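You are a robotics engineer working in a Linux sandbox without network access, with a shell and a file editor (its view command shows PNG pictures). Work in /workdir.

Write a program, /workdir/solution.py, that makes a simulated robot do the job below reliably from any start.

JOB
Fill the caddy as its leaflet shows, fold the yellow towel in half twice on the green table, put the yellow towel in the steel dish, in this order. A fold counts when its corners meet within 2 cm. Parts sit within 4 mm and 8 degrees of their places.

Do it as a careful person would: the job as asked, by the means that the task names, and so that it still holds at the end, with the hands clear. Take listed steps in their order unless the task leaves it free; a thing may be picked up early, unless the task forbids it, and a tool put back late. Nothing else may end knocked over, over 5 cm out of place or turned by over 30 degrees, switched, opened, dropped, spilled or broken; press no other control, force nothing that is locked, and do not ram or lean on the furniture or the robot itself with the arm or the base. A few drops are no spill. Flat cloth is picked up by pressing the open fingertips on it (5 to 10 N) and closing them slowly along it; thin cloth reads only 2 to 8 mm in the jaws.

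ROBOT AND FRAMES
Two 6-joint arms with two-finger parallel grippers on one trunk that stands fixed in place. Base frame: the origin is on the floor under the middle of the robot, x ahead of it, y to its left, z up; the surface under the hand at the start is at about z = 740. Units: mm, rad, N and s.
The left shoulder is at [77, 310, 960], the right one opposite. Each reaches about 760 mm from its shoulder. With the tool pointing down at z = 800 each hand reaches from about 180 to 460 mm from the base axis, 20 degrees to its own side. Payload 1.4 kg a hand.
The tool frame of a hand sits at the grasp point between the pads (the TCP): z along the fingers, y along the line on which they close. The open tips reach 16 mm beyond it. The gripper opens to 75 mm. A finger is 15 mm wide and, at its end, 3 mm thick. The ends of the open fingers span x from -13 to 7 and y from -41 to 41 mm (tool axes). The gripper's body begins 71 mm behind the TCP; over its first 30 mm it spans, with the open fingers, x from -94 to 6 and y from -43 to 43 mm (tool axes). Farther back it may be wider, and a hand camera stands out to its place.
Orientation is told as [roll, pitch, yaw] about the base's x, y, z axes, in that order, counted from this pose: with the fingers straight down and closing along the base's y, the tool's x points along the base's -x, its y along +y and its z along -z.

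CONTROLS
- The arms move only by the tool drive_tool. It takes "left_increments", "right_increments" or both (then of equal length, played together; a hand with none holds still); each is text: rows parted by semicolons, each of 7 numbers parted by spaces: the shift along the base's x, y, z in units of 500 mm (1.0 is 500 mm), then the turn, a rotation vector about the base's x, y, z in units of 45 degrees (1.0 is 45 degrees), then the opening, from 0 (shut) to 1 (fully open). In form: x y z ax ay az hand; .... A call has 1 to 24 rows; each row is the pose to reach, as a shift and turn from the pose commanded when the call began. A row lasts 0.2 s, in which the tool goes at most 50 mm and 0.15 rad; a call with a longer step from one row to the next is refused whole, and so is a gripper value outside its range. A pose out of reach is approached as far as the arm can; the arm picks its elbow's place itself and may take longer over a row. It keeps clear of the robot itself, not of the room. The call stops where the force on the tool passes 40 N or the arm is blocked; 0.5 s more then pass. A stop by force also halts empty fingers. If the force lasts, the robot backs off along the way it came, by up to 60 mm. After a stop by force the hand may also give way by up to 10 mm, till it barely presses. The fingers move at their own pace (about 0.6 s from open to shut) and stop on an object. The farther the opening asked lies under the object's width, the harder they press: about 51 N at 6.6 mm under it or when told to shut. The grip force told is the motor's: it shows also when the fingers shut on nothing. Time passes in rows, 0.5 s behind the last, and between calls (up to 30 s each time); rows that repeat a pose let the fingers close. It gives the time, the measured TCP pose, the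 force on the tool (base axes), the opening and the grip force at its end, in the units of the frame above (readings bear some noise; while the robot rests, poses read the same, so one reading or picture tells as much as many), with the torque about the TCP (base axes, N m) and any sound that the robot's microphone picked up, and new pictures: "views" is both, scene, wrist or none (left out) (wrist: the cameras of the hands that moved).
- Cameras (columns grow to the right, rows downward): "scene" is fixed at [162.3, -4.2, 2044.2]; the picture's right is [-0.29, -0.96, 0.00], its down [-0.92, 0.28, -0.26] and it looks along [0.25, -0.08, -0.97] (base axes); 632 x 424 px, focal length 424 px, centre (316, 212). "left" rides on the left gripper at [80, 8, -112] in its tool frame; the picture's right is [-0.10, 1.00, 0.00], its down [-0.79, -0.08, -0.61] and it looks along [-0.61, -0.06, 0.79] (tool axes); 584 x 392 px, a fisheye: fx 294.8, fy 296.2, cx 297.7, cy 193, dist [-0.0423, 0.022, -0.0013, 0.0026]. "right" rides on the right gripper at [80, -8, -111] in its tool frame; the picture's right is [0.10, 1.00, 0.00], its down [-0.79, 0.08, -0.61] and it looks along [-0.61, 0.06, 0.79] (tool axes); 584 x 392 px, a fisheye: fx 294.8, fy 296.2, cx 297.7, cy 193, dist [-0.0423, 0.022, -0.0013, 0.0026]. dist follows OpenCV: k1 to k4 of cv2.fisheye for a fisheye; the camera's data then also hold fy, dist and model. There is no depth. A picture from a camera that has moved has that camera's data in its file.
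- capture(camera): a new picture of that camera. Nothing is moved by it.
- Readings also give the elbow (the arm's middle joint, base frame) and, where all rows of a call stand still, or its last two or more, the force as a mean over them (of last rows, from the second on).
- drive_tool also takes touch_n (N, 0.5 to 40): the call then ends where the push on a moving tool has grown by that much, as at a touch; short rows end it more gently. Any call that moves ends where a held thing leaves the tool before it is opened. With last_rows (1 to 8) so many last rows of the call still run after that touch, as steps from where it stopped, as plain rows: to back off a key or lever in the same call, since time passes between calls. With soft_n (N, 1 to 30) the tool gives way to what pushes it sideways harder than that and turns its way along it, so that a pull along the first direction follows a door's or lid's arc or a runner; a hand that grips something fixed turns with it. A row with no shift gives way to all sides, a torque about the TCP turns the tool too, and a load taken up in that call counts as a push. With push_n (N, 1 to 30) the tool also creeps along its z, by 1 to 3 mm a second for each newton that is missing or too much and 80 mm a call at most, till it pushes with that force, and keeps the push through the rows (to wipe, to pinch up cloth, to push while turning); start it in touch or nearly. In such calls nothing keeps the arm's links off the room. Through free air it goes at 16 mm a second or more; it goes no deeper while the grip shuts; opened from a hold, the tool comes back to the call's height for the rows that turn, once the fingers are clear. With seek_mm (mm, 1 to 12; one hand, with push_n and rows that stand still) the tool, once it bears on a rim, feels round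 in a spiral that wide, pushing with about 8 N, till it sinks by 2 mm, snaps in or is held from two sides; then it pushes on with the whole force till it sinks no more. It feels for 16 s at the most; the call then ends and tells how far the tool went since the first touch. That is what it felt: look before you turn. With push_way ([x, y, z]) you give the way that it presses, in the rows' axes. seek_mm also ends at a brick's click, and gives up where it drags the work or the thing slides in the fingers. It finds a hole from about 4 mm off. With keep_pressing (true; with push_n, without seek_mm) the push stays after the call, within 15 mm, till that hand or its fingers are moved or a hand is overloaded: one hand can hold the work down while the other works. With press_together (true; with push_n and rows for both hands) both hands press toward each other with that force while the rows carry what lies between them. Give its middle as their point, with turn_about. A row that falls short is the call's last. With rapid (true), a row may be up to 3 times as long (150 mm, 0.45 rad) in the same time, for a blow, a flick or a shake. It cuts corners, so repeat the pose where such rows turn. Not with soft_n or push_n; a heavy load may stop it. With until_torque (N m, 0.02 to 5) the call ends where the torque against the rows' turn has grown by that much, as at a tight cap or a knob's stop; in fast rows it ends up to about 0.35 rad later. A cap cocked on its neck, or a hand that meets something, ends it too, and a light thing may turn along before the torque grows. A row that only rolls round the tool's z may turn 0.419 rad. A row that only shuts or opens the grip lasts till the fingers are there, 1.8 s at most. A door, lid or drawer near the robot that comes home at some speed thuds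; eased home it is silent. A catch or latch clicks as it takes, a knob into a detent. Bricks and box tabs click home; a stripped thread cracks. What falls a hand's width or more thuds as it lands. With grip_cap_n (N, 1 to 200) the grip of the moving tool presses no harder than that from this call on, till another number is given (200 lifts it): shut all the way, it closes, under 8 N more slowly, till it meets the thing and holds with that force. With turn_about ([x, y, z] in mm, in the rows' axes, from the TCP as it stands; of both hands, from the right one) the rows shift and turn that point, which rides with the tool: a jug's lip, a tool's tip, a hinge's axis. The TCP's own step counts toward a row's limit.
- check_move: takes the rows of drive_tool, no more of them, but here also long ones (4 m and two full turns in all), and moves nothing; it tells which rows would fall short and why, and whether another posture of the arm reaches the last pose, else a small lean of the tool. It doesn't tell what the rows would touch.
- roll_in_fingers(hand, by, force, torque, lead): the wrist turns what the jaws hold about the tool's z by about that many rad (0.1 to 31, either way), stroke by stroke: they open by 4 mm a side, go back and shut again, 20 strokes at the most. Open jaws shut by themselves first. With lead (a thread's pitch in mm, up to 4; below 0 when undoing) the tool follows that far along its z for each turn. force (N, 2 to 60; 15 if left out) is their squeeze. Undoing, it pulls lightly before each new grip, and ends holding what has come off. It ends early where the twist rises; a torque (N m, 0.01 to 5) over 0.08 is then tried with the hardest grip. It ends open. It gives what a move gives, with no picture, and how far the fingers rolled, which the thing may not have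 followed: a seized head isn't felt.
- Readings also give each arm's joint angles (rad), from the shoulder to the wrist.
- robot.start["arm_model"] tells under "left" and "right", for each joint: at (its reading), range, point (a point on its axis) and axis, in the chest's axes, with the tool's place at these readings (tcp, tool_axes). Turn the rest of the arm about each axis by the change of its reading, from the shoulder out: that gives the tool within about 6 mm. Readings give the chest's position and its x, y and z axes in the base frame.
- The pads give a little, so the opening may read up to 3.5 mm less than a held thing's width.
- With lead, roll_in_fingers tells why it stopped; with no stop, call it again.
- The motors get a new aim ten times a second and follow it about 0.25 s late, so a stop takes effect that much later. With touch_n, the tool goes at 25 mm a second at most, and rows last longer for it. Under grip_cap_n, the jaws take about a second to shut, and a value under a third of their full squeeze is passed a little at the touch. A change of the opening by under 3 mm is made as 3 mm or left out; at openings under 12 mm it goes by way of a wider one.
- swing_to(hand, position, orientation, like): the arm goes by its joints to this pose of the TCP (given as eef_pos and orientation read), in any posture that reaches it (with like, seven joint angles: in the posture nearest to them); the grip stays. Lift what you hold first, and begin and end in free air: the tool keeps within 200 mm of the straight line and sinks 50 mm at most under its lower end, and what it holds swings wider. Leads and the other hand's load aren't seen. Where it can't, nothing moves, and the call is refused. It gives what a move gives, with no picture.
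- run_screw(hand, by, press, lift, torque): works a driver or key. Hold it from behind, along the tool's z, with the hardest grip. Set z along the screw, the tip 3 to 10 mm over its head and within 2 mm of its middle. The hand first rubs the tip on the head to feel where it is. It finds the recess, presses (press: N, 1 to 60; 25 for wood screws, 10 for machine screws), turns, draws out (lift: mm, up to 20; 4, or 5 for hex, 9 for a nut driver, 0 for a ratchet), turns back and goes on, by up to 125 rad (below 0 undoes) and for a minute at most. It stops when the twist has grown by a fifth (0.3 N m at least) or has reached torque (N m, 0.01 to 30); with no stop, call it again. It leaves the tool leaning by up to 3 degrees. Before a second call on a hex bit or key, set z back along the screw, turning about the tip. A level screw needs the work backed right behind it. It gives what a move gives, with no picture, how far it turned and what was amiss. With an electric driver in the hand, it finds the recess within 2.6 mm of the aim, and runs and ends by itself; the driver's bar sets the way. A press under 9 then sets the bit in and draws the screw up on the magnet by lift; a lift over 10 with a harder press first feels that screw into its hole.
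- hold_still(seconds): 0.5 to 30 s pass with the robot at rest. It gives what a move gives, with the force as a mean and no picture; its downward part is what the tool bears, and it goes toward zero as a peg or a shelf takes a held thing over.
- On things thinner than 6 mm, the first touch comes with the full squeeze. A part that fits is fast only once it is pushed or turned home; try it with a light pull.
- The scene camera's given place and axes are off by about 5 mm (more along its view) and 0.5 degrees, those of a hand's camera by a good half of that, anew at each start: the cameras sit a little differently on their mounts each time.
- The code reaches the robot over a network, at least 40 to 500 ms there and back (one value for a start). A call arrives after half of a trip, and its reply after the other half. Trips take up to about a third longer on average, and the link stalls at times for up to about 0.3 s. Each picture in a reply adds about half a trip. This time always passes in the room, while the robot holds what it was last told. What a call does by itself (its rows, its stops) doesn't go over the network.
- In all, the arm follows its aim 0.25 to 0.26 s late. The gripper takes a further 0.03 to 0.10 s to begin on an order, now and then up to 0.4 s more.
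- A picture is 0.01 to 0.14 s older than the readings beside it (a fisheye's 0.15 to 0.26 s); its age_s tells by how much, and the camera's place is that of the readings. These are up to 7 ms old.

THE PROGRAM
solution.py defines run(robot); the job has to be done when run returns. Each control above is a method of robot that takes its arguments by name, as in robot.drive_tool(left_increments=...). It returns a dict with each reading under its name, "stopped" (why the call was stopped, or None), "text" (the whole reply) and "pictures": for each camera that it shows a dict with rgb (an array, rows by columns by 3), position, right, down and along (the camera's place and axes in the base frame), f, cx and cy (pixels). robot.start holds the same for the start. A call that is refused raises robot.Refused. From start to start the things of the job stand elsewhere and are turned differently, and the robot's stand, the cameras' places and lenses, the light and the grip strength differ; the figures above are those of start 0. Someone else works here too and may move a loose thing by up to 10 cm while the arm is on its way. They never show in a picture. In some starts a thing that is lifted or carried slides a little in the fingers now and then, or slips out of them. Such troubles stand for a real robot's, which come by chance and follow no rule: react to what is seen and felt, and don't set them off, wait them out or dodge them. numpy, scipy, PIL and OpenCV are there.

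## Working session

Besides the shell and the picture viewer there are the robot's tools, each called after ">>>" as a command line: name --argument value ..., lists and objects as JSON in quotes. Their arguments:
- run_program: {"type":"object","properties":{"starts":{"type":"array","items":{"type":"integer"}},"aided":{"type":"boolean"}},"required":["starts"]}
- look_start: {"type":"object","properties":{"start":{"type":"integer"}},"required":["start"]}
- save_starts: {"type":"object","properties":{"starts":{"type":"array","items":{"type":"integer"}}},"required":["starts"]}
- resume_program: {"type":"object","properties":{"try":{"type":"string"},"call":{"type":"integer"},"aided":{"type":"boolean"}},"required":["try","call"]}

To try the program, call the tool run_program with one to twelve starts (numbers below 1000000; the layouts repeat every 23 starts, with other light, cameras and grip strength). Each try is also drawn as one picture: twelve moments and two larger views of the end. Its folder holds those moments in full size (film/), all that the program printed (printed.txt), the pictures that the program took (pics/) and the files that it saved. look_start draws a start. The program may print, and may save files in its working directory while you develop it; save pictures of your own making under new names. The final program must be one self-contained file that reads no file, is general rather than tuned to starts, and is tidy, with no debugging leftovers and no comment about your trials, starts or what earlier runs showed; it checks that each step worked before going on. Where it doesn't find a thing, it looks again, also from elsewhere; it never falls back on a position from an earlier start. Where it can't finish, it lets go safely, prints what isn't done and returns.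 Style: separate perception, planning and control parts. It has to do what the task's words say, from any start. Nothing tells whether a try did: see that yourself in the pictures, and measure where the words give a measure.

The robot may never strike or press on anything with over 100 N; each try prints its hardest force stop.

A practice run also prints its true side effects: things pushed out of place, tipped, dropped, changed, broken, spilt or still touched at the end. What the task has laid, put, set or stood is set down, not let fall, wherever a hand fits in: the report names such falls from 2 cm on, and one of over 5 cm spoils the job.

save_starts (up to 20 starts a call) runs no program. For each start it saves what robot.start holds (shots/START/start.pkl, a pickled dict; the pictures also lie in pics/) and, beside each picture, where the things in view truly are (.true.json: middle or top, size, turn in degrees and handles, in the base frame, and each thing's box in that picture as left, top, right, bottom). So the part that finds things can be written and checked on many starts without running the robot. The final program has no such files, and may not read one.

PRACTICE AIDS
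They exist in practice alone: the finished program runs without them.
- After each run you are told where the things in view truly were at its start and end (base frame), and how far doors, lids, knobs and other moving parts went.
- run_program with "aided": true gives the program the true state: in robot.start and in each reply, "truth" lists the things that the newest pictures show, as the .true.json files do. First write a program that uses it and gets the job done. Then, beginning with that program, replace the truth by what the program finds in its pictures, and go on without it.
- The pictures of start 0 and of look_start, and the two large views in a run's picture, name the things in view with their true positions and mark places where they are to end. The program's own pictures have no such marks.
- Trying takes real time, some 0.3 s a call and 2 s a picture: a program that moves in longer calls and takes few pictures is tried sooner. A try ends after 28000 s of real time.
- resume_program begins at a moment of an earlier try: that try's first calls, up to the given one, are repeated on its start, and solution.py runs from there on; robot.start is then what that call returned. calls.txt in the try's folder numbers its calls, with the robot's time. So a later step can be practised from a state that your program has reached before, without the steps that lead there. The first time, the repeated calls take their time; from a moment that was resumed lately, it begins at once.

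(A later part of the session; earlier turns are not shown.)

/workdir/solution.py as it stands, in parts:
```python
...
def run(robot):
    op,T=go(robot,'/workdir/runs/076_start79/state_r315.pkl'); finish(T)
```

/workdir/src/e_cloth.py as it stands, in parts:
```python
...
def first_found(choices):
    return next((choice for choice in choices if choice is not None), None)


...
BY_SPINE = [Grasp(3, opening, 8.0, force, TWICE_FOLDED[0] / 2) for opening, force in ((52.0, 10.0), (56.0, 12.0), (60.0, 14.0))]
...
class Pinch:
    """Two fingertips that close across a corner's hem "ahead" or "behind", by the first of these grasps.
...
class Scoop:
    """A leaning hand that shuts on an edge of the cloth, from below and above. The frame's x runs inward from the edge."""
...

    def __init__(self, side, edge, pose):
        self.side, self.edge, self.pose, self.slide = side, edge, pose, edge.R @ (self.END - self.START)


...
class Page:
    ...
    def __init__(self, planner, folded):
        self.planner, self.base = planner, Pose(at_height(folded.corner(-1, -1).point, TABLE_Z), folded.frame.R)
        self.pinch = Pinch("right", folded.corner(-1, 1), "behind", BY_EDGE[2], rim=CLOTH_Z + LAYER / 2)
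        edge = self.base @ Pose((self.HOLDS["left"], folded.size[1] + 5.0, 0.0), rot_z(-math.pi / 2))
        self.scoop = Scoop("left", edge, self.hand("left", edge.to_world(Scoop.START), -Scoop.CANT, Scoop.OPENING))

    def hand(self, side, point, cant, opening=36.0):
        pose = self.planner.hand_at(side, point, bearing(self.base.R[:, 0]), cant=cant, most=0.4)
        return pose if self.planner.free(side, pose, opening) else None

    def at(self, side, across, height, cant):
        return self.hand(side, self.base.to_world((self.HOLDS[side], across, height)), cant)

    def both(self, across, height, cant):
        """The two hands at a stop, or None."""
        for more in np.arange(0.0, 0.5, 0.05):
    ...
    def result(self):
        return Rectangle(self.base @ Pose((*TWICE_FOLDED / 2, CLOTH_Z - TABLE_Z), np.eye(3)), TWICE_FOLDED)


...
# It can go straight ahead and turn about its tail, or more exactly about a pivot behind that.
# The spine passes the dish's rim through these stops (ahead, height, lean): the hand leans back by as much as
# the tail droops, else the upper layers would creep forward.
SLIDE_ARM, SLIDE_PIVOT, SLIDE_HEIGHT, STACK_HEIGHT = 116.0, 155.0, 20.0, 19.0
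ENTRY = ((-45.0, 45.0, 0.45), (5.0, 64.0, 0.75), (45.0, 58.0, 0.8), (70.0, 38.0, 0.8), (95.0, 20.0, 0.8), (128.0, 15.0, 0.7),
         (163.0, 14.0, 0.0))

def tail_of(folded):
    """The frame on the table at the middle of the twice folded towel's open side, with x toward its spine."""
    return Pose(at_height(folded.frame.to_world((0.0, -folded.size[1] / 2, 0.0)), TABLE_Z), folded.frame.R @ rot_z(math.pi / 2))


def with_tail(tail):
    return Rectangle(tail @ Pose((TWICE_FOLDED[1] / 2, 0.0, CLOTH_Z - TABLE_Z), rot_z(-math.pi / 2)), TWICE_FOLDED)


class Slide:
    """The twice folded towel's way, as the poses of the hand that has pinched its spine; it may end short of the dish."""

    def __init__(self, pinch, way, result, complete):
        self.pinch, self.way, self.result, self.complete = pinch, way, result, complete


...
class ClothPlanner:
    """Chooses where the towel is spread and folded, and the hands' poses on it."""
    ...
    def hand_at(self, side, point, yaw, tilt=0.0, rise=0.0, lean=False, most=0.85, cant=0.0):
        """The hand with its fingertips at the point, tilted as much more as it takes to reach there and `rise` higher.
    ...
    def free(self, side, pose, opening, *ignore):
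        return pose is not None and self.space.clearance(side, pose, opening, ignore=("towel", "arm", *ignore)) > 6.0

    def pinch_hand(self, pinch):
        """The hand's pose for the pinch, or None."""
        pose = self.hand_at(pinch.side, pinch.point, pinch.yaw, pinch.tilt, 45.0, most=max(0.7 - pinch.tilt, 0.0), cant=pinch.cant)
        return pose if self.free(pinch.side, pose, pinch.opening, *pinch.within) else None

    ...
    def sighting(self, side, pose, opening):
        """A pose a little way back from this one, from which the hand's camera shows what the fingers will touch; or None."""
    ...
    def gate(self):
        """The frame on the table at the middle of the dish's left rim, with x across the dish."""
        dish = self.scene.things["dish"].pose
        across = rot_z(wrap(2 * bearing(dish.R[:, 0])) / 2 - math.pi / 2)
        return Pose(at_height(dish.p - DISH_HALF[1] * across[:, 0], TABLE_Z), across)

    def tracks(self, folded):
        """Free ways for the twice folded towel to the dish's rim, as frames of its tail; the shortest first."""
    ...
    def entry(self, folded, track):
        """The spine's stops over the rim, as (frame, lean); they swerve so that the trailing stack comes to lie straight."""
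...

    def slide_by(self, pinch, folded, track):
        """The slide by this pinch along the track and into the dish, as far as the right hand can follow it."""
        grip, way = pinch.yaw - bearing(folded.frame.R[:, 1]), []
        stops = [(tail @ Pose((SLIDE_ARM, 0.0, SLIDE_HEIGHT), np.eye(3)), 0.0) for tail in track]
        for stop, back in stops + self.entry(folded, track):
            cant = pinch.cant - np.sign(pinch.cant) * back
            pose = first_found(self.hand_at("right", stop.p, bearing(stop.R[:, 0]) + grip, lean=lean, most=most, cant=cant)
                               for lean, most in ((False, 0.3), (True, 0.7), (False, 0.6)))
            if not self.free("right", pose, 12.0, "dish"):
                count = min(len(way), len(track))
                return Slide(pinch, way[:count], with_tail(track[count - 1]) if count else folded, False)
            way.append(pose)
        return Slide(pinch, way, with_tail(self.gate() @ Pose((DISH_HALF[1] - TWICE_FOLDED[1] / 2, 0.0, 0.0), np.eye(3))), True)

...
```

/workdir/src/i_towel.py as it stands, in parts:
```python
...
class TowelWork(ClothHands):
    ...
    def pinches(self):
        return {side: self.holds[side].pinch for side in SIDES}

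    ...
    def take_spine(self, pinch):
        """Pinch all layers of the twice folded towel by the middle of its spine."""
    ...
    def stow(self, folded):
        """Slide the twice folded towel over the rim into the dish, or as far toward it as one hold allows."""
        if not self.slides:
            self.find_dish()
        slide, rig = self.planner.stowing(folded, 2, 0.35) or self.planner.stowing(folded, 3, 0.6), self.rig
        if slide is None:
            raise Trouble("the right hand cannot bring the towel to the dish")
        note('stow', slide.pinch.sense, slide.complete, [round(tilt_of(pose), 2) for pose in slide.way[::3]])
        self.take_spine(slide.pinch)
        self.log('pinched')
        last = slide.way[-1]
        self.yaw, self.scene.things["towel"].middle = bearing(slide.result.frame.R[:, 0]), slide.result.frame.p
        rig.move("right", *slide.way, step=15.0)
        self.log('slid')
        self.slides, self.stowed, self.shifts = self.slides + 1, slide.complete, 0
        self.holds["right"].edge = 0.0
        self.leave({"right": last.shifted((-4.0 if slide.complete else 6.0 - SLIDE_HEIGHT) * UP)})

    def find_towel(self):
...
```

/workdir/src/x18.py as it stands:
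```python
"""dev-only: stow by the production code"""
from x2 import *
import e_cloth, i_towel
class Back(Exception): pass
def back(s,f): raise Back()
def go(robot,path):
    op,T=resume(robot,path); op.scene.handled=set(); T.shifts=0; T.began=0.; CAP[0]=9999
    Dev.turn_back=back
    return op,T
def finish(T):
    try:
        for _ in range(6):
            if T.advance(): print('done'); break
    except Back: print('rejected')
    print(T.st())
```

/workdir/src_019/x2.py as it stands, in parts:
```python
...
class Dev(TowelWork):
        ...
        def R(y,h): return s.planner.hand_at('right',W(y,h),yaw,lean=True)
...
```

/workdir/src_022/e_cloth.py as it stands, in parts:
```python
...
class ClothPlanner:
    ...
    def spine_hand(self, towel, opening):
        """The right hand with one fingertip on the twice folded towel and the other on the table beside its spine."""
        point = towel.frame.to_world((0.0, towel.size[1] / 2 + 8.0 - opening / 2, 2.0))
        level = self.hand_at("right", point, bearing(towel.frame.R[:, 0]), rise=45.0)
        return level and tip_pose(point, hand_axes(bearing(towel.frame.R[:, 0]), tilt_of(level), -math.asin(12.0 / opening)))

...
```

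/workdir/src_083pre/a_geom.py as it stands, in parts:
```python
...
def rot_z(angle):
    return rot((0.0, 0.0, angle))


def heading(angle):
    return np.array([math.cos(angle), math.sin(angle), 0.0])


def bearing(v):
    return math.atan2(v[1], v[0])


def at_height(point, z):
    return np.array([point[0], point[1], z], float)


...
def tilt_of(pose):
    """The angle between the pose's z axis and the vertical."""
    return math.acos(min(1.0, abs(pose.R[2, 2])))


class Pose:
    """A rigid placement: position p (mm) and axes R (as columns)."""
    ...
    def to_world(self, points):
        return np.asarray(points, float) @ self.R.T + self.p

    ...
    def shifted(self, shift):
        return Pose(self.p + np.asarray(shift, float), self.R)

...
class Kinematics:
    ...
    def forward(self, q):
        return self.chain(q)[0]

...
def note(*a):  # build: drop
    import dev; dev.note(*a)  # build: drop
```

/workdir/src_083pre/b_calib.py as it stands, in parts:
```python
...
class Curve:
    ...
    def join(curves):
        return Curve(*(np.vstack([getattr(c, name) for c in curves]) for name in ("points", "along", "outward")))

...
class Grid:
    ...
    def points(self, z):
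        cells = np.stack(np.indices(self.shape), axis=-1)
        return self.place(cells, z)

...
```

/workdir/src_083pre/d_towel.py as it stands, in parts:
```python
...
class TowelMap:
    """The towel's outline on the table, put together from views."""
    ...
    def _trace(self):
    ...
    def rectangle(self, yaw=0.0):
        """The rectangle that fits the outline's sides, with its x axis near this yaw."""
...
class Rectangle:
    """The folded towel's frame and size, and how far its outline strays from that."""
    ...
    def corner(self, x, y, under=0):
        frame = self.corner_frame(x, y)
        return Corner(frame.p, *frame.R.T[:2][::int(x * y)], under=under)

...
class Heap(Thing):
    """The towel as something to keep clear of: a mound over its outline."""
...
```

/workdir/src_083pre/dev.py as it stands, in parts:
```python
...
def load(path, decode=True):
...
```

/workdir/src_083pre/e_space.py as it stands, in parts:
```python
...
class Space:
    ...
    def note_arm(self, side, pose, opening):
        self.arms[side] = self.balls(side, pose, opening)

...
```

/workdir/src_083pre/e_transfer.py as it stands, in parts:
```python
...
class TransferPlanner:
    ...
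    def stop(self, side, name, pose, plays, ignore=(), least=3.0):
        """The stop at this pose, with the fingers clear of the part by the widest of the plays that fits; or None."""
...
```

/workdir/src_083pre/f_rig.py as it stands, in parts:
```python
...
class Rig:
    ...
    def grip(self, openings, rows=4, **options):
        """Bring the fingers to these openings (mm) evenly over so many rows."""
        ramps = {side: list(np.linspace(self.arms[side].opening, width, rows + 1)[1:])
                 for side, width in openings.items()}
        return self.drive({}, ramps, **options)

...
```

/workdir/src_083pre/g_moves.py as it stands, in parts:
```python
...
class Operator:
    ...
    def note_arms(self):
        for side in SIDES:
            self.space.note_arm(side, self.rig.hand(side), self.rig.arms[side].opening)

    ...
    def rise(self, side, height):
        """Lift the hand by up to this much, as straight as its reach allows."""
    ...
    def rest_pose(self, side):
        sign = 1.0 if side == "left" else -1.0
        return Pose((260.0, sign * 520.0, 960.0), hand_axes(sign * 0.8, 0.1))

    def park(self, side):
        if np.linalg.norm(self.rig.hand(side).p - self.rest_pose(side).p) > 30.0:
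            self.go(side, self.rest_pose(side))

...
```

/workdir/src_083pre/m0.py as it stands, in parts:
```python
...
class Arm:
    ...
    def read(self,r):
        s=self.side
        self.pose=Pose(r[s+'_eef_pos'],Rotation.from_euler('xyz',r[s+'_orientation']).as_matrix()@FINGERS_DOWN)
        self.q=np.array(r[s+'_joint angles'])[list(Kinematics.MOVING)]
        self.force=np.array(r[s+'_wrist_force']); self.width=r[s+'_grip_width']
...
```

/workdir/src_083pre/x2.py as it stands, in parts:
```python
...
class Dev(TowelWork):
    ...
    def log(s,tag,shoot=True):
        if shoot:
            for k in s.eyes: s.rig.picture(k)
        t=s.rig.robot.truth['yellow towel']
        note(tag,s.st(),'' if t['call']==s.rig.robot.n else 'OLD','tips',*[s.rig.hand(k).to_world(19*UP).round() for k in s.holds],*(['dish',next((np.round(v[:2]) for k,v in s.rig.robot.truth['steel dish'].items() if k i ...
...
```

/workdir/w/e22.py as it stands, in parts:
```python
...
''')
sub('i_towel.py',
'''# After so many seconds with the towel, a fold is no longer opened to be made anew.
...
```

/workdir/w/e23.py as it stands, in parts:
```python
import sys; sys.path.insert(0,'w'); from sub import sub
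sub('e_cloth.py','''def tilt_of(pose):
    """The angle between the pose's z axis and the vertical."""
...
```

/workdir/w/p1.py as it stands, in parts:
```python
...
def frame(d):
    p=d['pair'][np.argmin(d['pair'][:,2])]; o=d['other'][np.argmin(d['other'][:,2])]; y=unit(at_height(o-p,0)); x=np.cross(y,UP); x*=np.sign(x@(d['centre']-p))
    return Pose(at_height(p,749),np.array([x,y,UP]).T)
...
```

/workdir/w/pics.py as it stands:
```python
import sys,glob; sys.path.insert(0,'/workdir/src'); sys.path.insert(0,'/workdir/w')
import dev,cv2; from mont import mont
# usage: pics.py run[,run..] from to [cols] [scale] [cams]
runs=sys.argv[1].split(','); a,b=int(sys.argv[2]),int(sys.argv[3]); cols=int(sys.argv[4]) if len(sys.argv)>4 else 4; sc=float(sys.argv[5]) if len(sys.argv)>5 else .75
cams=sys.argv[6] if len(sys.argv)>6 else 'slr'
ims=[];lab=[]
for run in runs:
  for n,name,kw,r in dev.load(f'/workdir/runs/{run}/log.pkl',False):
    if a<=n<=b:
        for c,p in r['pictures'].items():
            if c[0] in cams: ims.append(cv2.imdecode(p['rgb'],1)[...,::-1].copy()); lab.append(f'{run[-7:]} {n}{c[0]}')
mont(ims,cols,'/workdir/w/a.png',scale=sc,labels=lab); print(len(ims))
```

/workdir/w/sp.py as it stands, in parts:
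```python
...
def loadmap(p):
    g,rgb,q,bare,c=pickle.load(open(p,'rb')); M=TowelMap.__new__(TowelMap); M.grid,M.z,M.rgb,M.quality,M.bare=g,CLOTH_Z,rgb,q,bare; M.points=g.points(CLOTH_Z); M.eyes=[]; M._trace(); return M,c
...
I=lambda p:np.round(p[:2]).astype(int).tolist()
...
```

View /workdir/w/a.png

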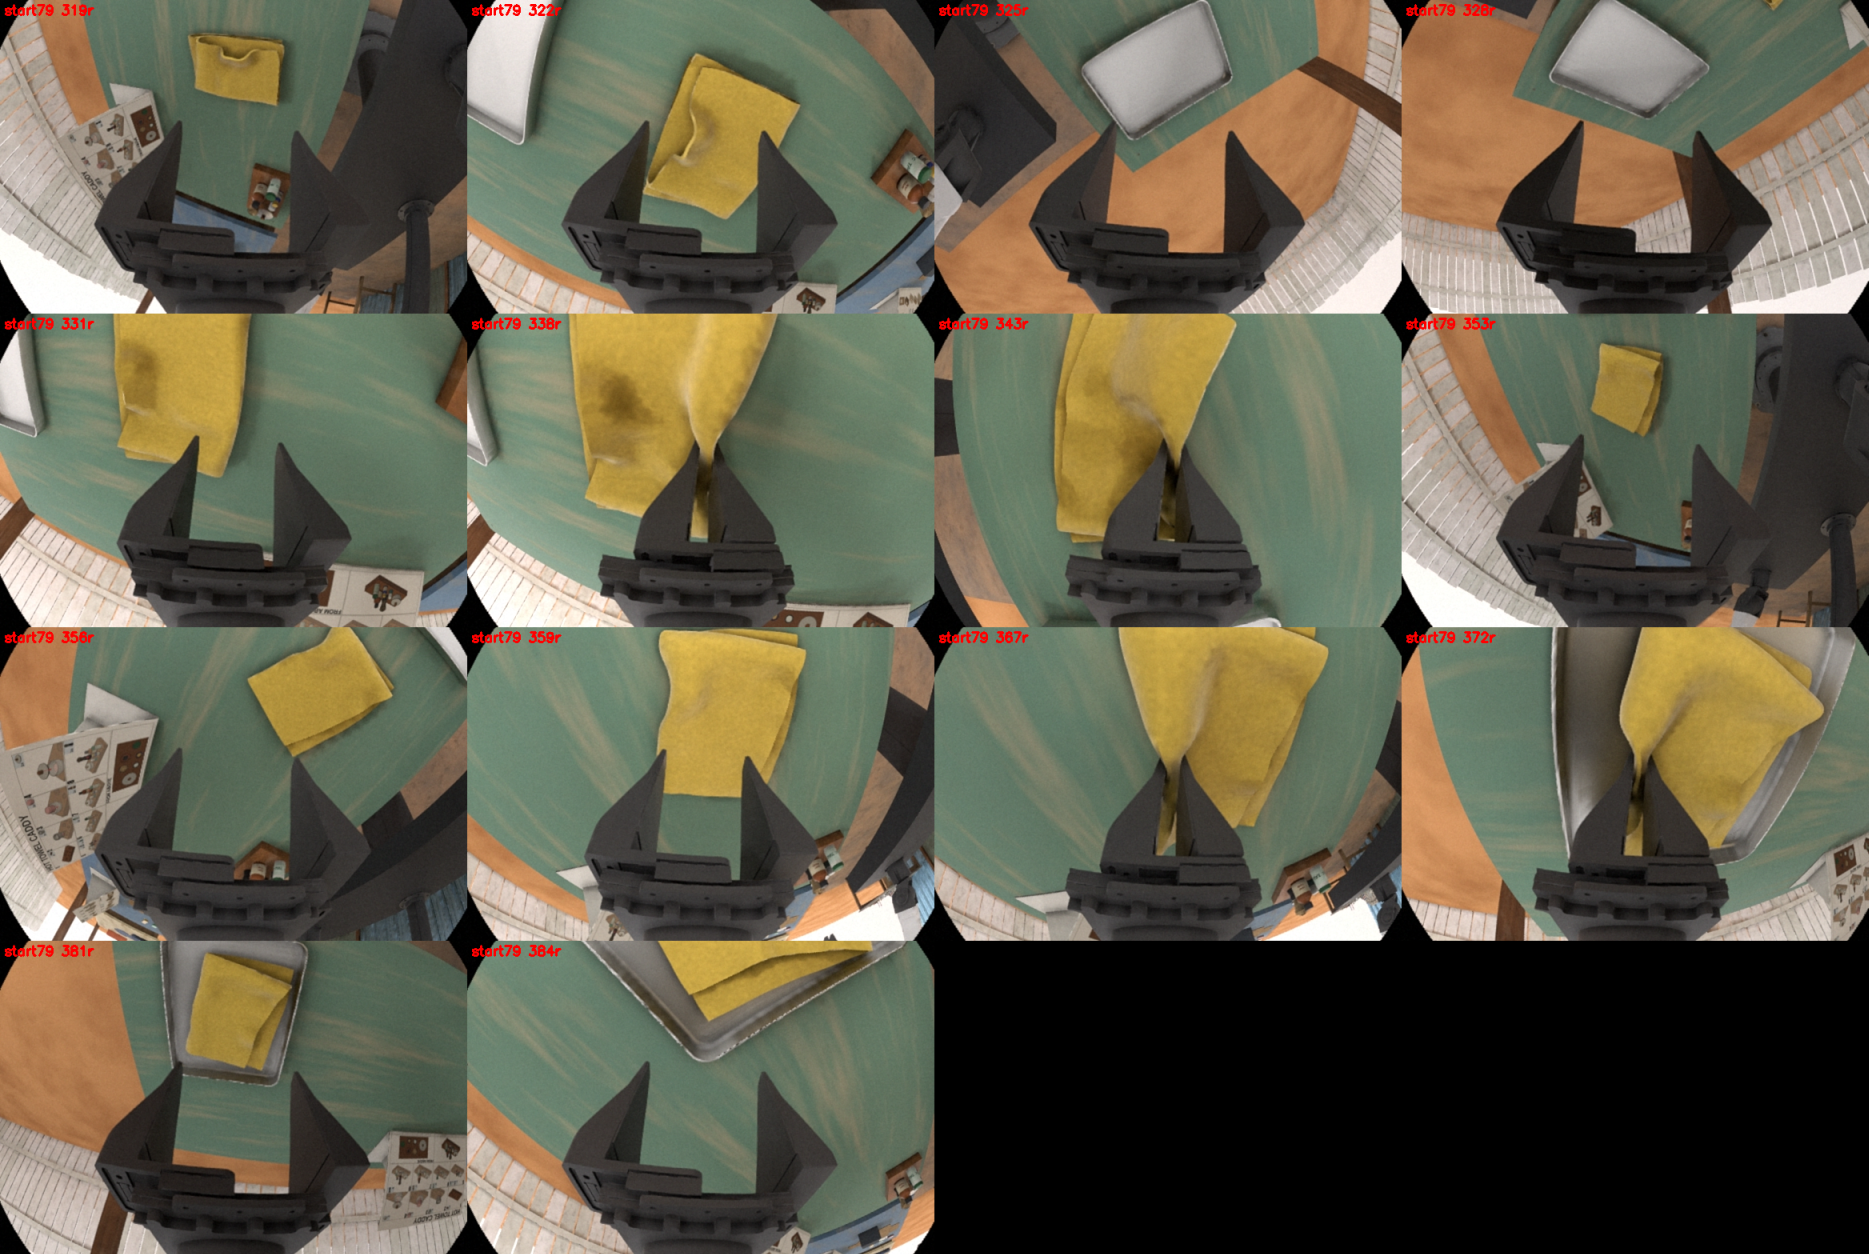

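```bash
cd /workdir; grep -n "def hand_axes" -A8 src/*.py; grep -n "def straight" -A8 src/a_geom.py; python - <<'E'
import sys,re; sys.path.insert(0,'w'); from sub import sub
s=open('src/e_cloth.py').read()
a=s.index('    def slide_by(')
s=s[:a]+'''    def spine_hand(self, grip, stop, turn, cant):
        """The right hand that holds the spine at this stop, turned from the grip and with this forward cant; or None."""
        pose = first_found(self.hand_at("right", stop.p, grip.yaw + turn, lean=lean, most=most, cant=np.sign(grip.cant) * cant)
                           for lean, most in ((False, 0.3), (True, 0.7), (False, 0.6)))
        return pose if self.free("right", pose, 12.0, "dish") else None

    def slide_by(self, grip, folded, track):
        """The slide by this grip along the track and into the dish, as far as the right hand can follow it."""
        def hand(stop, cant):
            return self.spine_hand(grip, stop, bearing(stop.R[:, 0]) - bearing(folded.frame.R[:, 1]), cant)

        tails = [tail_of(folded), *track]
        stops = [(tail @ Pose((SLIDE_ARM, 0.0, SLIDE_HEIGHT), np.eye(3)), SLIDE_LEAN) for tail in tails] + self.entry(folded, track)
        way = list(itertools.takewhile(bool, (hand(stop, abs(grip.cant) - back) for stop, back in stops)))
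        for count in range(len(way), 0, -1):
            complete = count == len(stops)
            last = (complete or count <= len(tails)) and hand(stops[count - 1][0], BY_SPINE[0].cant)
            if last:
                inside = self.gate() @ Pose((DISH_HALF[1] - TWICE_FOLDED[1] / 2, 0.0, 0.0), np.eye(3))
                return Slide(grip, [*way[:count], last], with_tail(inside if complete else tails[count - 1]), complete)
        return Slide(grip, [], folded, False)

    def spine_grips(self, folded, most_tilt):
        """The grips square across the spine's middle that the right hand can make: scoops, or else pinches."""
        edge = Pose(at_height(folded.frame.to_world((0.0, folded.size[1] / 2, 0.0)), TABLE_Z), folded.frame.R @ rot_z(-math.pi / 2))
        for sense in (1.0, -1.0):
            pinch = Pinch("right", folded.corner(1, 1), "ahead", BY_SPINE, sense)
            scoop, pose = Scoop(self, "right", edge, pinch.yaw), self.pinch_hand(pinch)
            if scoop.pose and self.sighting("right", scoop.pose, scoop.OPENING):
                yield scoop
            elif pose and tilt_of(pose) < most_tilt and self.sighting("right", pose, pinch.opening):
                yield pinch

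    def stowing(self, folded, holds, most_tilt):
        """The first of at most so many slides that take the twice folded towel into the dish; or None."""
        grips = list(self.spine_grips(folded, most_tilt))
        for track in self.tracks(folded) if grips else ():
            slide = max((self.slide_by(grip, folded, track) for grip in grips), key=lambda slide: len(slide.way))
            ends = (Rectangle(slide.result.frame.shifted((play, 0.0, 0.0)), TWICE_FOLDED) for play in (18.0, 0.0))
            if slide.complete or holds > 1 and len(slide.way) > 5 and all(self.stowing(end, holds - 1, most_tilt) for end in ends):
                return slide
        return None
'''
open('src/e_cloth.py','w').write(s)
sub('e_cloth.py','''    def __init__(self, side, edge, pose):
        self.side, self.edge, self.pose, self.slide = side, edge, pose, edge.R @ (self.END - self.START)
''','''    def __init__(self, planner, side, edge, yaw):
        self.side, self.edge, self.yaw, self.slide = side, edge, yaw, edge.R @ (self.END - self.START)
        self.cant = self.CANT * np.sign(np.cross(heading(yaw), edge.R[:, 0])[2])
        pose = planner.hand_at(side, edge.to_world(self.START), yaw, cant=self.cant, most=0.4)
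        self.pose = pose if planner.free(side, pose, self.OPENING) else None
''','Scoop("left", edge, self.hand("left", edge.to_world(Scoop.START), -Scoop.CANT, Scoop.OPENING))','Scoop(planner, "left", edge, bearing(self.base.R[:, 0]))',
'''    def hand(self, side, point, cant, opening=36.0):
        pose = self.planner.hand_at(side, point, bearing(self.base.R[:, 0]), cant=cant, most=0.4)
        return pose if self.planner.free(side, pose, opening) else None

    def at(self, side, across, height, cant):
        return self.hand(side, self.base.to_world((self.HOLDS[side], across, height)), cant)
''','''    def at(self, side, across, height, cant):
        point = self.base.to_world((self.HOLDS[side], across, height))
        pose = self.planner.hand_at(side, point, bearing(self.base.R[:, 0]), cant=cant, most=0.4)
        return pose if self.planner.free(side, pose, 36.0) else None
''',
'''# The spine passes the dish's rim through these stops (ahead, height, lean): the hand leans back by as much as
# the tail droops, else the upper layers would creep forward.
SLIDE_ARM, SLIDE_PIVOT, SLIDE_HEIGHT, STACK_HEIGHT = 116.0, 155.0, 20.0, 19.0
ENTRY = ((-45.0, 45.0, 0.45), (5.0, 64.0, 0.75), (45.0, 58.0, 0.8), (70.0, 38.0, 0.8), (95.0, 20.0, 0.8), (128.0, 15.0, 0.7),
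         (163.0, 14.0, 0.0))''','''# The hand leans back so that the lowest layer bears the pull, else the uppermost would creep forward.
# The spine passes the dish's rim through these stops (ahead, height, lean).
SLIDE_ARM, SLIDE_PIVOT, SLIDE_HEIGHT, SLIDE_LEAN, STACK_HEIGHT = 116.0, 155.0, 22.0, 0.65, 19.0
ENTRY = ((-45.0, 45.0, 0.75), (5.0, 64.0, 0.9), (45.0, 58.0, 0.95), (70.0, 42.0, 0.95), (95.0, 26.0, 0.9), (128.0, 18.0, 0.8),
         (160.0, 16.0, 0.7))''',
'''the hand that has pinched its spine; it may end short of the dish."""

    def __init__(self, pinch, way, result, complete):
        self.pinch, self.way, self.result, self.complete = pinch, way, result, complete''','''the hand that has its spine; it may end short of the dish."""

    def __init__(self, grip, way, result, complete):
        self.grip, self.way, self.result, self.complete = grip, way, result, complete''')
sub('i_towel.py',"note('stow', slide.pinch.sense,","note('stow', type(slide.grip).__name__, slide.grip.yaw,",
'''        self.take_spine(slide.pinch)
''','''        (self.scoop if isinstance(slide.grip, Scoop) else self.take_spine)(slide.grip)
''','(-4.0 if slide.complete else','(-6.0 if slide.complete else')
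E
cat > w/t35.py <<'E'
import sys; sys.path.insert(0,'/workdir/w')
from sp import *
from multiprocessing import Pool
def one(run):
    out=[]
    for f in sorted(glob.glob(run+'/state_r*.pkl')):
        op,n,truth,T=pickle.load(open(f,'rb'))
        if T.folds==2 and not T.stowed and not T.slides:
            maps=[p for p in sorted(glob.glob(run+'/map_*.pkl')) if int(p[-7:-4])>n]
            if not maps: continue
            M,c=loadmap(maps[0]); F=M.rectangle(T.yaw); C=ClothPlanner(op.space); op.scene.things['towel']=Heap(M); op.space.arms={}; t=time.time()
            out=[run[-11:],n,I(F.frame.p),'yaw %.2f'%bearing(F.frame.R[:,0])]
            for k in range(3):
                s=C.stowing(F,2,.35) or C.stowing(F,3,.6)
                if s is None: out.append('NONE'); break
                p=s.grip
                out+=['|',type(p).__name__,round(p.yaw,1),len(s.way),round(tilt_of(s.way[-1]),2),I(s.result.frame.p),round(bearing(s.result.frame.R[:,0]),2)]
                if s.complete: break
                F=s.result
            out.append('%.1fs'%(time.time()-t)); break
    return ' '.join(map(str,out))
with Pool(2) as P:
    for r in P.imap(one,sorted(glob.glob('/workdir/runs/076_*')+glob.glob('/workdir/runs/082_*'))):
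        if r: print(r,flush=True)
E
time python w/t35.py
```

```text
src/a_geom.py:61:def hand_axes(yaw, tilt=0.0, lean=0.0):
src/a_geom.py-62-    """Tool axes: fingers down, camera looking along `yaw`, tips tilted that way and leant to its left."""
src/a_geom.py-63-    return rot_z(yaw) @ rot((lean, 0.0, 0.0)) @ rot((0.0, -tilt, 0.0)) @ FINGERS_DOWN
src/a_geom.py-64-
src/a_geom.py-65-
src/a_geom.py-66-def tilt_of(pose):
src/a_geom.py-67-    """The angle between the pose's z axis and the vertical."""
src/a_geom.py-68-    return math.acos(min(1.0, abs(pose.R[2, 2])))
src/a_geom.py-69-
076_start70 539 [364, -128] yaw -0.05 | Scoop -0.1 14 0.28 [426, -238] -2.05 | Pinch 1.1 21 0.22 [382, -588] -3.12 0.3s
076_start71 361 [388, -108] yaw -0.03 | Scoop -0.0 24 0.22 [377, -100] -1.6 | Pinch 1.5 19 0.19 [387, -393] -3.12 3.4s
076_start72 723 [420, -185] yaw 0.05 | Scoop 0.1 26 0.31 [383, -179] -1.86 | Pinch 1.3 28 0.2 [297, -639] -3.1 42.5s
076_start73 362 [407, -120] yaw -0.03 | Scoop -0.0 27 0.24 [449, -201] -1.86 | Pinch 1.3 22 0.19 [392, -529] -3.09 4.3s
076_start75 503 [420, -116] yaw 0.02 | Scoop 0.0 26 0.2 [463, -212] -1.95 | Pinch 1.2 21 0.19 [349, -489] -3.11 3.2s
076_start76 323 [403, -112] yaw -0.02 | Scoop -0.0 18 0.44 [459, -188] -2.0 | Pinch 1.1 23 0.24 [386, -586] -3.11 1.3s
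076_start79 315 [422, -116] yaw 0.10 | Scoop 0.1 29 0.49 [441, -202] -1.95 | Pinch 1.2 18 0.19 [392, -483] -3.1 3.2s
076_start80 648 [404, -112] yaw 0.04 | Scoop 0.0 23 0.19 [435, -163] -1.78 | Pinch 1.4 18 0.19 [428, -437] 3.1 2.2s
076_start81 375 [406, -149] yaw -0.00 | Scoop -0.0 19 0.44 [460, -236] -2.08 | Pinch 1.1 23 0.21 [418, -626] 3.13 1.5s
082_start82 412 [435, -142] yaw 0.23 | Scoop 0.2 27 0.44 [443, -202] -2.02 | Pinch 1.1 23 0.19 [349, -526] 3.12 4.1s
082_start83 709 [371, -120] yaw 0.02 | Scoop 0.0 23 0.53 [398, -183] -1.95 | Pinch 1.2 24 0.19 [297, -536] -3.1 1.8s
082_start85 448 [419, -126] yaw 0.05 | Scoop 0.1 23 0.2 [430, -145] -1.63 | Pinch 1.5 19 0.19 [433, -443] -3.12 3.7s
082_start86 493 [398, -180] yaw 0.11 | Scoop 0.1 23 0.2 [451, -264] -1.98 | Pinch 1.2 22 0.15 [391, -634] -3.1 2.7s
082_start88 444 [402, -129] yaw 0.12 | Scoop 0.1 21 0.35 [425, -108] -1.71 | Pinch 1.4 17 0.19 [392, -391] -3.12 0.4s
082_start89 343 [424, -126] yaw 0.14 | Scoop 0.1 29 0.31 [444, -213] -1.99 | Pinch 1.1 19 0.19 [389, -529] -3.1 3.4s
082_start90 378 [392, -123] yaw 0.06 | Scoop 0.1 16 0.53 [462, -234] -2.09 | Pinch 1.0 19 0.19 [386, -537] 3.11 0.2s
082_start91 338 [388, -135] yaw 0.13 | Scoop 0.1 20 0.24 [453, -208] -1.91 | Pinch 1.2 23 0.19 [388, -536] -3.11 2.4s
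082_start92 413 [401, -118] yaw 0.04 | Scoop 0.0 22 0.31 [451, -199] -1.96 | Pinch 1.2 21 0.24 [449, -531] 3.11 2.7s
real	0m43.691s
user	1m23.305s
sys	0m0.451s
```

```bash
cd /workdir; python - <<'E'
import sys,re; sys.path.insert(0,'w'); from sub import sub
sub('e_cloth.py',"            if last:\n                inside","            if last and (complete or tilt_of(last) < 0.35):\n                inside")
open('src/x18.py','a').write('''
def quick(T,path,m):
    """first hold from the saved map, without the checks"""
    g,rgb,q,bare,c=pickle.load(open(m,'rb')); M=TowelMap.__new__(TowelMap); M.grid,M.z,M.rgb,M.quality,M.bare=g,CLOTH_Z,rgb,q,bare; M.points=g.points(CLOTH_Z); M.eyes=[]; M._trace()
    T.scene.things['towel']=Heap(M); T.slides=1; T.operator.park('left'); T.stow(M.rectangle(T.yaw))
    f=T.find_towel().rectangle(T.yaw); T.log('mid',False)
    if not T.stowed: T.stow(f); T.operator.rise('right',120.); T.log('end')
''')
E
cat > solution.py <<'E'
import sys; sys.path.insert(0,'/workdir/src')
from x18 import *
def run(robot):
    op,T=go(robot,'/workdir/runs/076_start79/state_r315.pkl'); quick(T,0,'/workdir/runs/076_start79/map_319.pkl')
E
python -c "
import sys; sys.path.insert(0,'/workdir/src')
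import x18"; ls runs/076_start79/map_319.pkl
```

```text
runs/076_start79/map_319.pkl
```

>>> resume_program --try "076_start79" --call 315 --aided true

```text
start 79: the program crashed; ended at 599 s after 1 calls; force stops 0; side effects: none; picture: runs/085_start79/film.png
truly, at the start (base frame, mm): wooden caddy middle [291.0, 224.0, 752.0], turned -85.0 degrees; lather bowl middle [460.0, 87.0, 761.0], turned -161.0 degrees; lather brush middle [404.0, 346.0, 785.0], turned -88.0 degrees; wax stick middle [606.0, 84.0, 768.0], turned -162.0 degrees; aftershave flask middle [470.0, 257.0, 785.0], turned -74.0 degrees; talc shaker middle [584.0, -2.0, 777.0], turned 36.0 degrees; beard oil middle [478.0, 198.0, 772.0], turned -159.0 degrees; soap cake middle [550.0, 84.0, 753.0], turned -155.0 degrees; bowl lid middle [506.0, 389.0, 753.0], turned -138.0 degrees; yellow towel middle [428.0, -141.0, 760.0], its own corners [[433.0, -73.0, 743.0], [346.0, -205.0, 747.0], [480.0, -294.0, 743.0], [517.0, -92.0, 743.0]], 31% lying open; green table top [560.0, -100.0, 740.0], turned -90.0 degrees; steel dish top [395.0, -485.0, 744.0], turned -90.0 degrees; steel dish middle [395.0, -485.0, 755.0], turned -90.0 degrees; caddy leaflet middle [758.0, 214.0, 873.0], turned -88.0 degrees
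truly, at the end (base frame, mm): wooden caddy middle [295.0, 267.0, 752.0], turned -90.0 degrees; lather bowl middle [283.0, 334.0, 768.0], turned -141.0 degrees; lather brush middle [316.0, 270.0, 792.0], turned -162.0 degrees; wax stick middle [265.0, 270.0, 775.0], turned -133.0 degrees; aftershave flask middle [312.0, 224.0, 792.0], turned -113.0 degrees; talc shaker middle [279.0, 179.0, 784.0], turned 65.0 degrees; beard oil middle [260.0, 227.0, 779.0], turned -167.0 degrees; bowl lid middle [283.0, 333.0, 796.0], turned -157.0 degrees; yellow towel middle [419.0, -123.0, 753.0], its own corners [[337.0, -184.0, 764.0], [329.0, -196.0, 763.0], [333.0, -197.0, 748.0], [336.0, -200.0, 743.0]], 26% lying open; green table top [560.0, -100.0, 740.0], turned -90.0 degrees; steel dish top [395.0, -485.0, 744.0], turned -90.0 degrees; steel dish middle [395.0, -485.0, 755.0], turned -90.0 degrees; label feeder middle [441.0, 880.0, 777.0], turned -90.0 degrees
Traceback (most recent call last):
  File "solution.py", line 4, in run
    op,T=go(robot,'/workdir/runs/076_start79/state_r315.pkl'); quick(T,0,'/workdir/runs/076_start79/map_319.pkl')
                                                               ~~~~~^^^^^^^^^^^^^^^^^^^^^^^^^^^^^^^^^^^^^^^^^^^^^
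  File "/workdir/src/x18.py", line 20, in quick
    T.scene.things['towel']=Heap(M); T.slides=1; T.operator.park('left'); T.stow(M.rectangle(T.yaw))
                                                                          ~~~~~~^^^^^^^^^^^^^^^^^^^^
  File "/workdir/src/i_towel.py", line 547, in stow
    raise Trouble("the right hand cannot bring the towel to the dish")
f_rig.Trouble: the right hand cannot bring the towel to the dish
```

```bash
cd /workdir; d=$(ls -d runs/*_start79 | tail -1); cut -c1-190 $d/dbg.txt; python w/pics.py $(basename $d) 316 400 4 0.7 right
```

```text
cut: runs/085_start79/dbg.txt: No such file or directory
Traceback (most recent call last):
  File "/workdir/w/pics.py", line 12, in <module>
    mont(ims,cols,'/workdir/w/a.png',scale=sc,labels=lab); print(len(ims))
    ~~~~^^^^^^^^^^^^^^^^^^^^^^^^^^^^^^^^^^^^^^^^^^^^^^^^^
  File "/workdir/w/mont.py", line 4, in mont
    h=max(i.shape[0] for i in ims); w=max(i.shape[1] for i in ims)
ValueError: max() iterable argument is empty
```

```bash
cd /workdir; cat > w/t36.py <<'E'
import sys; sys.path.insert(0,'/workdir/w')
from sp import *
op,n,truth,T=pickle.load(open('/workdir/runs/076_start79/state_r315.pkl','rb'))
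M,c=loadmap('/workdir/runs/076_start79/map_319.pkl'); F=M.rectangle(T.yaw); C=ClothPlanner(op.space); op.scene.things['towel']=Heap(M)
G=list(C.spine_grips(F,.35)); print([(type(g).__name__,g.yaw) for g in G])
for tr in list(C.tracks(F))[:14]:
    s=C.slide_by(G[0],F,tr); e=s.result
    print(len(tr),len(s.way),I(e.frame.p),round(bearing(e.frame.R[:,0]),2),[round(tilt_of(p),2) for p in s.way[-4:]],[[ (type(g).__name__,round(g.yaw,1),round(tilt_of(C.pinch_hand(g)),2) if isinstance(g,Pinch) else 0) for g in C.spine_grips(Rectangle(e.frame.shifted((p,0,0)),TWICE_FOLDED),.6)] for p in (0,18)])
E
python w/t36.py; sed -n '/def note_arms/,/def view/p' src/g_moves.py; sed -n '/def reaches/,/def lifted/p' src/e_space.py
```

```text
[('Scoop', 0.09680585965829083)]
24 15 [502, -208] -1.8 [0.05, 0.05, 0.05, 0.22] [[('Pinch', -1.8, 0.4)], []]
23 13 [501, -153] -1.47 [0.05, 0.05, 0.05, 0.05] [[], []]
26 18 [489, -174] -1.71 [0.05, 0.05, 0.05, 0.2] [[('Pinch', -1.7, 0.35)], []]
28 21 [480, -182] -1.7 [0.05, 0.05, 0.05, 0.19] [[('Pinch', 1.4, 0.53), ('Pinch', -1.7, 0.28)], [('Pinch', -1.7, 0.53)]]
32 26 [474, -196] -1.75 [0.05, 0.05, 0.05, 0.19] [[('Pinch', 1.4, 0.4), ('Pinch', -1.7, 0.2)], [('Pinch', -1.7, 0.35)]]
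25 15 [498, -136] -1.63 [0.05, 0.05, 0.05, 0.11] [[], []]
28 19 [476, -143] -1.64 [0.05, 0.05, 0.05, 0.19] [[('Pinch', 1.5, 0.58), ('Pinch', -1.6, 0.31)], []]
30 23 [456, -169] -1.78 [0.05, 0.05, 0.25, 0.24] [[('Pinch', 1.4, 0.28), ('Pinch', -1.8, 0.22)], [('Pinch', 1.4, 0.4), ('Pinch', -1.8, 0.22)]]
34 28 [445, -189] -1.77 [0.05, 0.05, 0.11, 0.19] [[('Pinch', 1.4, 0.2), ('Pinch', -1.8, 0.19)], [('Pinch', 1.4, 0.28), ('Pinch', -1.8, 0.19)]]
27 16 [496, -104] -1.61 [0.05, 0.05, 0.11, 0.08] [[], []]
30 20 [462, -113] -1.59 [0.05, 0.05, 0.07, 0.19] [[('Pinch', 1.6, 0.53), ('Pinch', -1.6, 0.28)], [('Pinch', -1.6, 0.49)]]
32 24 [434, -144] -1.69 [0.05, 0.05, 0.16, 0.22] [[('Pinch', 1.5, 0.2), ('Pinch', -1.7, 0.2)], [('Pinch', 1.5, 0.31), ('Pinch', -1.7, 0.19)]]
32 28 [415, -187] -1.85 [0.05, 0.05, 0.3, 0.28] [[('Pinch', 1.3, 0.19), ('Pinch', -1.9, 0.28)], [('Pinch', 1.3, 0.19), ('Pinch', -1.9, 0.28)]]
29 16 [492, -59] -1.41 [0.15, 0.1, 0.05, 0.09] [[], []]
    def note_arms(self):
        for side in SIDES:
            self.space.note_arm(side, self.rig.hand(side), self.rig.arms[side].opening)

    def go(self, side, goal, opening=None, ignore=(), lift=0.0, again=True):
        """Take the hand to a true pose through free air, after lifting it straight up by `lift`."""
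        self.note_arms()
        width, load = max(self.rig.arms[side].width, opening or 0.0), self.loads[side]
        start = self.rig.hand(side).shifted(lift * UP)
        way = self.space.route(side, start, goal, width, load and load.balls(), ignore)
        if way is None:
            raise Trouble(f"the {side} hand has no free way")
        first = straight(self.rig.hand(side), start, 20.0) + [start] if lift else []
        if not self.rig.move(side, *first, *way, opening=opening, step=49.5, turn=0.148):
            if again and self.rig.reply["stopped"] is None:
                return self.go(side, goal, opening, ignore, again=False)
            raise Trouble(f"the {side} hand was stopped on its way")
        if goal.p[2] > TABLE_Z + 150.0:
            self.rig.renew_aim(side)
        self.rig.settle({side: goal}, 9.0, 1)
        if np.linalg.norm(self.rig.hand(side).p - goal.p) > 15.0:
            raise Trouble(f"the {side} hand has not arrived")

    def rise(self, side, height):
        """Lift the hand by up to this much, as straight as its reach allows."""
        hand = self.rig.hand(side)
        for rise in np.arange(height, 0.0, -10.0):
            goal = self.space.lifted(side, hand, hand.p[2] + rise)
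            if goal is not None and np.linalg.norm((goal.p - hand.p)[:2]) < 0.4 * rise:
                self.rig.move(side, goal, step=20.0)
                return

    def rest_pose(self, side):
        sign = 1.0 if side == "left" else -1.0
        return Pose((260.0, sign * 520.0, 960.0), hand_axes(sign * 0.8, 0.1))

    def park(self, side):
        if np.linalg.norm(self.rig.hand(side).p - self.rest_pose(side).p) > 30.0:
            self.go(side, self.rest_pose(side))

    def look(self, side, expect_caddy=False):
        """A view from the hand, placed exactly; the scene learns from it."""
        view = self.rig.picture(side)
        held = [load.solid(self.rig.hand(hand)) for hand, load in self.loads.items() if load]
        view.shows_caddy = self.scene.align(view, held)
        if view.shows_caddy is False and expect_caddy:
            view.shows_caddy = self.scene.find_caddy([view], held)
        self.scene.check_parts(view, held)
        return view

    def view(self, side, points, heights, avoid=(), expect_caddy=False):
    def reaches(self, side, pose, least=0.04):
        kinematics = self.kinematics[side]
        margin = kinematics.margin(pose)
        if margin < least - 0.1 or margin > least + 0.25:
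            return margin > least
        return kinematics.margin(self.calibration.reading_for(side, pose)) > least

    def balls(self, side, pose, opening, load=None):
        """The hand, what it holds (balls in the tool frame), the wrist and the forearm as balls."""
        hand = hand_balls(side, round(opening))
        hand = hand if load is None else np.vstack([hand, load])
        kinematics = self.kinematics[side]
        joints = kinematics.chain(kinematics.inverse(pose)[0])[1]
        links = [joints[3] + share * (joints[2] - joints[3]) for share in np.linspace(0.0, 0.8, 5)]
        links += [joints[4], (joints[3] + joints[4]) / 2]
        return np.vstack([np.column_stack([pose.to_world(hand[:, :3]), hand[:, 3]]),
                          np.column_stack([links, np.full(len(links), 38.0)])])

    def note_arm(self, side, pose, opening):
        self.arms[side] = self.balls(side, pose, opening)

    @staticmethod
    def gap(first, second):
        """The least distance between two arms' balls, less the berth that the robot itself gives their links."""
        radii = [balls[:, 3] + 14.0 * (balls[:, 3] > 30.0) for balls in (first, second)]
        return float(np.min(distance.cdist(first[:, :3], second[:, :3]) - radii[0][:, None] - radii[1]))

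    def clearance(self, side, pose, opening, load=None, ignore=()):
        """The least distance from the arm to the things, the robot's body and (unless ignored) the other arm."""
        balls = self.balls(side, pose, opening, load)
        gaps = [min(thing.gap(balls) for thing in self.body)]
        if gaps[0] < 35.0:
            as_read = self.balls(side, self.calibration.reading_for(side, pose), opening)
            gaps.append(min(thing.gap(as_read) for thing in self.body) - 6.0)
        gaps += [thing.gap(balls) for name, thing in self.scene.things.items() if name not in ignore]
        bulky = balls[balls[:, 3] > 5.0]
        gaps.append(np.min(bulky[:, 2] - bulky[:, 3]) - TABLE_Z)
        if other(side) in self.arms and "arm" not in ignore:
            gaps.append(self.gap(balls, self.arms[other(side)]) - 10.0)
        return float(min(gaps))

    def lifted(self, side, pose, z):
```

```bash
cd /workdir; cat >> w/t36.py <<'E'
print()
for k in (8,12):
  tr=list(C.tracks(F))[k]; e=C.slide_by(G[0],F,tr).result
  for p in (0,18):
    E=Rectangle(e.frame.shifted((p,0,0)),TWICE_FOLDED); g=list(C.spine_grips(E,.35))[0]; trs=list(C.tracks(E)); print(len(trs),[(len(t),len(C.slide_by(g,E,t).way),C.slide_by(g,E,t).complete) for t in trs[:8]])
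    t=trs[0]; stops=[(tail @ Pose((SLIDE_ARM, 0.0, SLIDE_HEIGHT), np.eye(3)), SLIDE_LEAN) for tail in [tail_of(E),*t]] + C.entry(E, t)
    print([(lambda h:h and round(tilt_of(h),2))(C.spine_hand(g,s,bearing(s.R[:,0])-bearing(E.frame.R[:,1]),abs(g.cant)-b)) for s,b in stops])
E
python w/t36.py | tail -9
```

```text
23 [(12, 21, True), (13, 22, True), (17, 26, True), (19, 28, True), (25, 34, True), (14, 23, True), (19, 28, True), (21, 30, True)]
[0.46, 0.46, 0.46, 0.46, 0.46, 0.46, 0.46, 0.46, 0.46, 0.46, 0.46, 0.46, 0.46, 0.56, 0.71, 0.76, 0.76, 0.71, 0.61, 0.51]
21 [(12, 21, True), (13, 22, True), (17, 26, True), (20, 29, True), (25, 34, True), (17, 26, True), (19, 28, True), (25, 34, True)]
[0.46, 0.46, 0.46, 0.46, 0.46, 0.46, 0.46, 0.46, 0.46, 0.46, 0.46, 0.46, 0.46, 0.56, 0.71, 0.76, 0.76, 0.71, 0.61, 0.51]
24 [(9, 18, True), (10, 19, True), (14, 23, True), (20, 29, True), (22, 31, True), (13, 22, True), (18, 27, True), (21, 30, True)]
[0.46, 0.46, 0.46, 0.46, 0.46, 0.46, 0.46, 0.46, 0.46, 0.46, 0.56, 0.71, 0.76, 0.76, 0.71, 0.61, 0.51]
23 [(9, 18, True), (13, 22, True), (14, 23, True), (20, 29, True), (25, 34, True), (14, 23, True), (19, 28, True), (21, 30, True)]
[0.46, 0.46, 0.46, 0.46, 0.46, 0.46, 0.46, 0.46, 0.46, 0.46, 0.56, 0.71, 0.76, 0.76, 0.71, 0.61, 0.51]
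```

```bash
cd /workdir; python - <<'E'
import sys,re; sys.path.insert(0,'w'); from sub import sub
sub('x18.py',"T.operator.park('left'); T.stow","T.operator.park('left'); T.operator.note_arms(); T.stow")
sys.path.insert(0,'/workdir/w')
from sp import *
op,n,truth,T=pickle.load(open('/workdir/runs/076_start79/state_r315.pkl','rb'))
M,c=loadmap('/workdir/runs/076_start79/map_319.pkl'); F=M.rectangle(T.yaw); C=ClothPlanner(op.space); op.scene.things['towel']=Heap(M)
op.note_arms(); print(C.stowing(F,2,.35)); op.space.note_arm('left',op.rest_pose('left'),50.); s=C.stowing(F,2,.35); print(s.grip,len(s.way))
E
```

```text
None
<e_cloth.Scoop object at 0x7f46ee828e90> 28
```

>>> resume_program --try "076_start79" --call 315 --aided true

```text
start 79: the program ran to its end; ended at 704 s after 53 calls; force stops 0; side effects: none; picture: runs/086_start79/film.png
truly, at the start (base frame, mm): wooden caddy middle [291.0, 224.0, 752.0], turned -85.0 degrees; lather bowl middle [460.0, 87.0, 761.0], turned -161.0 degrees; lather brush middle [404.0, 346.0, 785.0], turned -88.0 degrees; wax stick middle [606.0, 84.0, 768.0], turned -162.0 degrees; aftershave flask middle [470.0, 257.0, 785.0], turned -74.0 degrees; talc shaker middle [584.0, -2.0, 777.0], turned 36.0 degrees; beard oil middle [478.0, 198.0, 772.0], turned -159.0 degrees; soap cake middle [550.0, 84.0, 753.0], turned -155.0 degrees; bowl lid middle [506.0, 389.0, 753.0], turned -138.0 degrees; yellow towel middle [428.0, -141.0, 760.0], its own corners [[433.0, -73.0, 743.0], [346.0, -205.0, 747.0], [480.0, -294.0, 743.0], [517.0, -92.0, 743.0]], 31% lying open; green table top [560.0, -100.0, 740.0], turned -90.0 degrees; steel dish top [395.0, -485.0, 744.0], turned -90.0 degrees; steel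 dish middle [395.0, -485.0, 755.0], turned -90.0 degrees; caddy leaflet middle [758.0, 214.0, 873.0], turned -88.0 degrees
truly, at the end (base frame, mm): wooden caddy middle [295.0, 267.0, 752.0], turned -90.0 degrees; lather bowl middle [283.0, 334.0, 768.0], turned -141.0 degrees; lather brush middle [316.0, 270.0, 792.0], turned -162.0 degrees; wax stick middle [265.0, 270.0, 775.0], turned -133.0 degrees; aftershave flask middle [312.0, 224.0, 792.0], turned -113.0 degrees; talc shaker middle [279.0, 179.0, 784.0], turned 65.0 degrees; beard oil middle [260.0, 227.0, 779.0], turned -167.0 degrees; bowl lid middle [283.0, 333.0, 796.0], turned -157.0 degrees; yellow towel middle [391.0, -466.0, 756.0], its own corners [[480.0, -417.0, 769.0], [474.0, -387.0, 766.0], [475.0, -384.0, 752.0], [473.0, -383.0, 747.0]], 26% lying open; green table top [560.0, -100.0, 740.0], turned -90.0 degrees; steel dish top [395.0, -485.0, 744.0], turned -90.0 degrees; steel dish middle [395.0, -485.0, 755.0], turned -90.0 degrees; label feeder middle [441.0, 880.0, 777.0], turned -90.0 degrees
```

```bash
cd /workdir; d=$(ls -d runs/*_start79 | tail -1); cut -c1-190 $d/dbg.txt; python w/pics.py $(basename $d) 316 400 4 0.7 right
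```

```text
316 stow Scoop 0.1 False [0.05, 0.05, 0.05, 0.05, 0.05, 0.05, 0.05, 0.05, 0.05, 0.19]
319 edge right [  1.1 -11.2   0. ]
323 scoop right 8.4
325 pinched four 3210[337,-201,743] [-2,3,5] [-7,5,19] [3,16,20] max 16  tips [421. -87. 757.] dish [ 395. -485.]
330 slid four 3210[413,-67,743] [-3,3,5] [-5,5,19] [2,19,20] max 19  tips [ 489. -194.  766.] dish [ 395. -485.]
343 mid four 3210[401,-61,743] [-3,3,5] [-5,7,20] [1,24,20] max 24  tips dish [ 395. -485.]
343 stow Pinch 1.3 True [0.46, 0.46, 0.46, 0.46, 0.71, 0.71, 0.19]
346 edge right [-6.3  1.7  0. ]
352 pinch right 52.0 10.0 tilt 10.92 width 9.3
354 pinched four 3210[400,-61,743] [-3,3,5] [-4,7,19] [4,24,19] max 25  tips [ 473. -177.  767.] dish [ 395. -485.]
359 slid four 3210[489,-425,747] [-1,1,5] [0,4,19] [-1,30,21] max 30  tips [ 398. -542.  761.] dish [ 395. -485.]
368 end four 3210[473,-383,747] [-2,1,5] [-1,4,19] [-6,34,22] max 35  tips dish [ 395. -485.]
9
```

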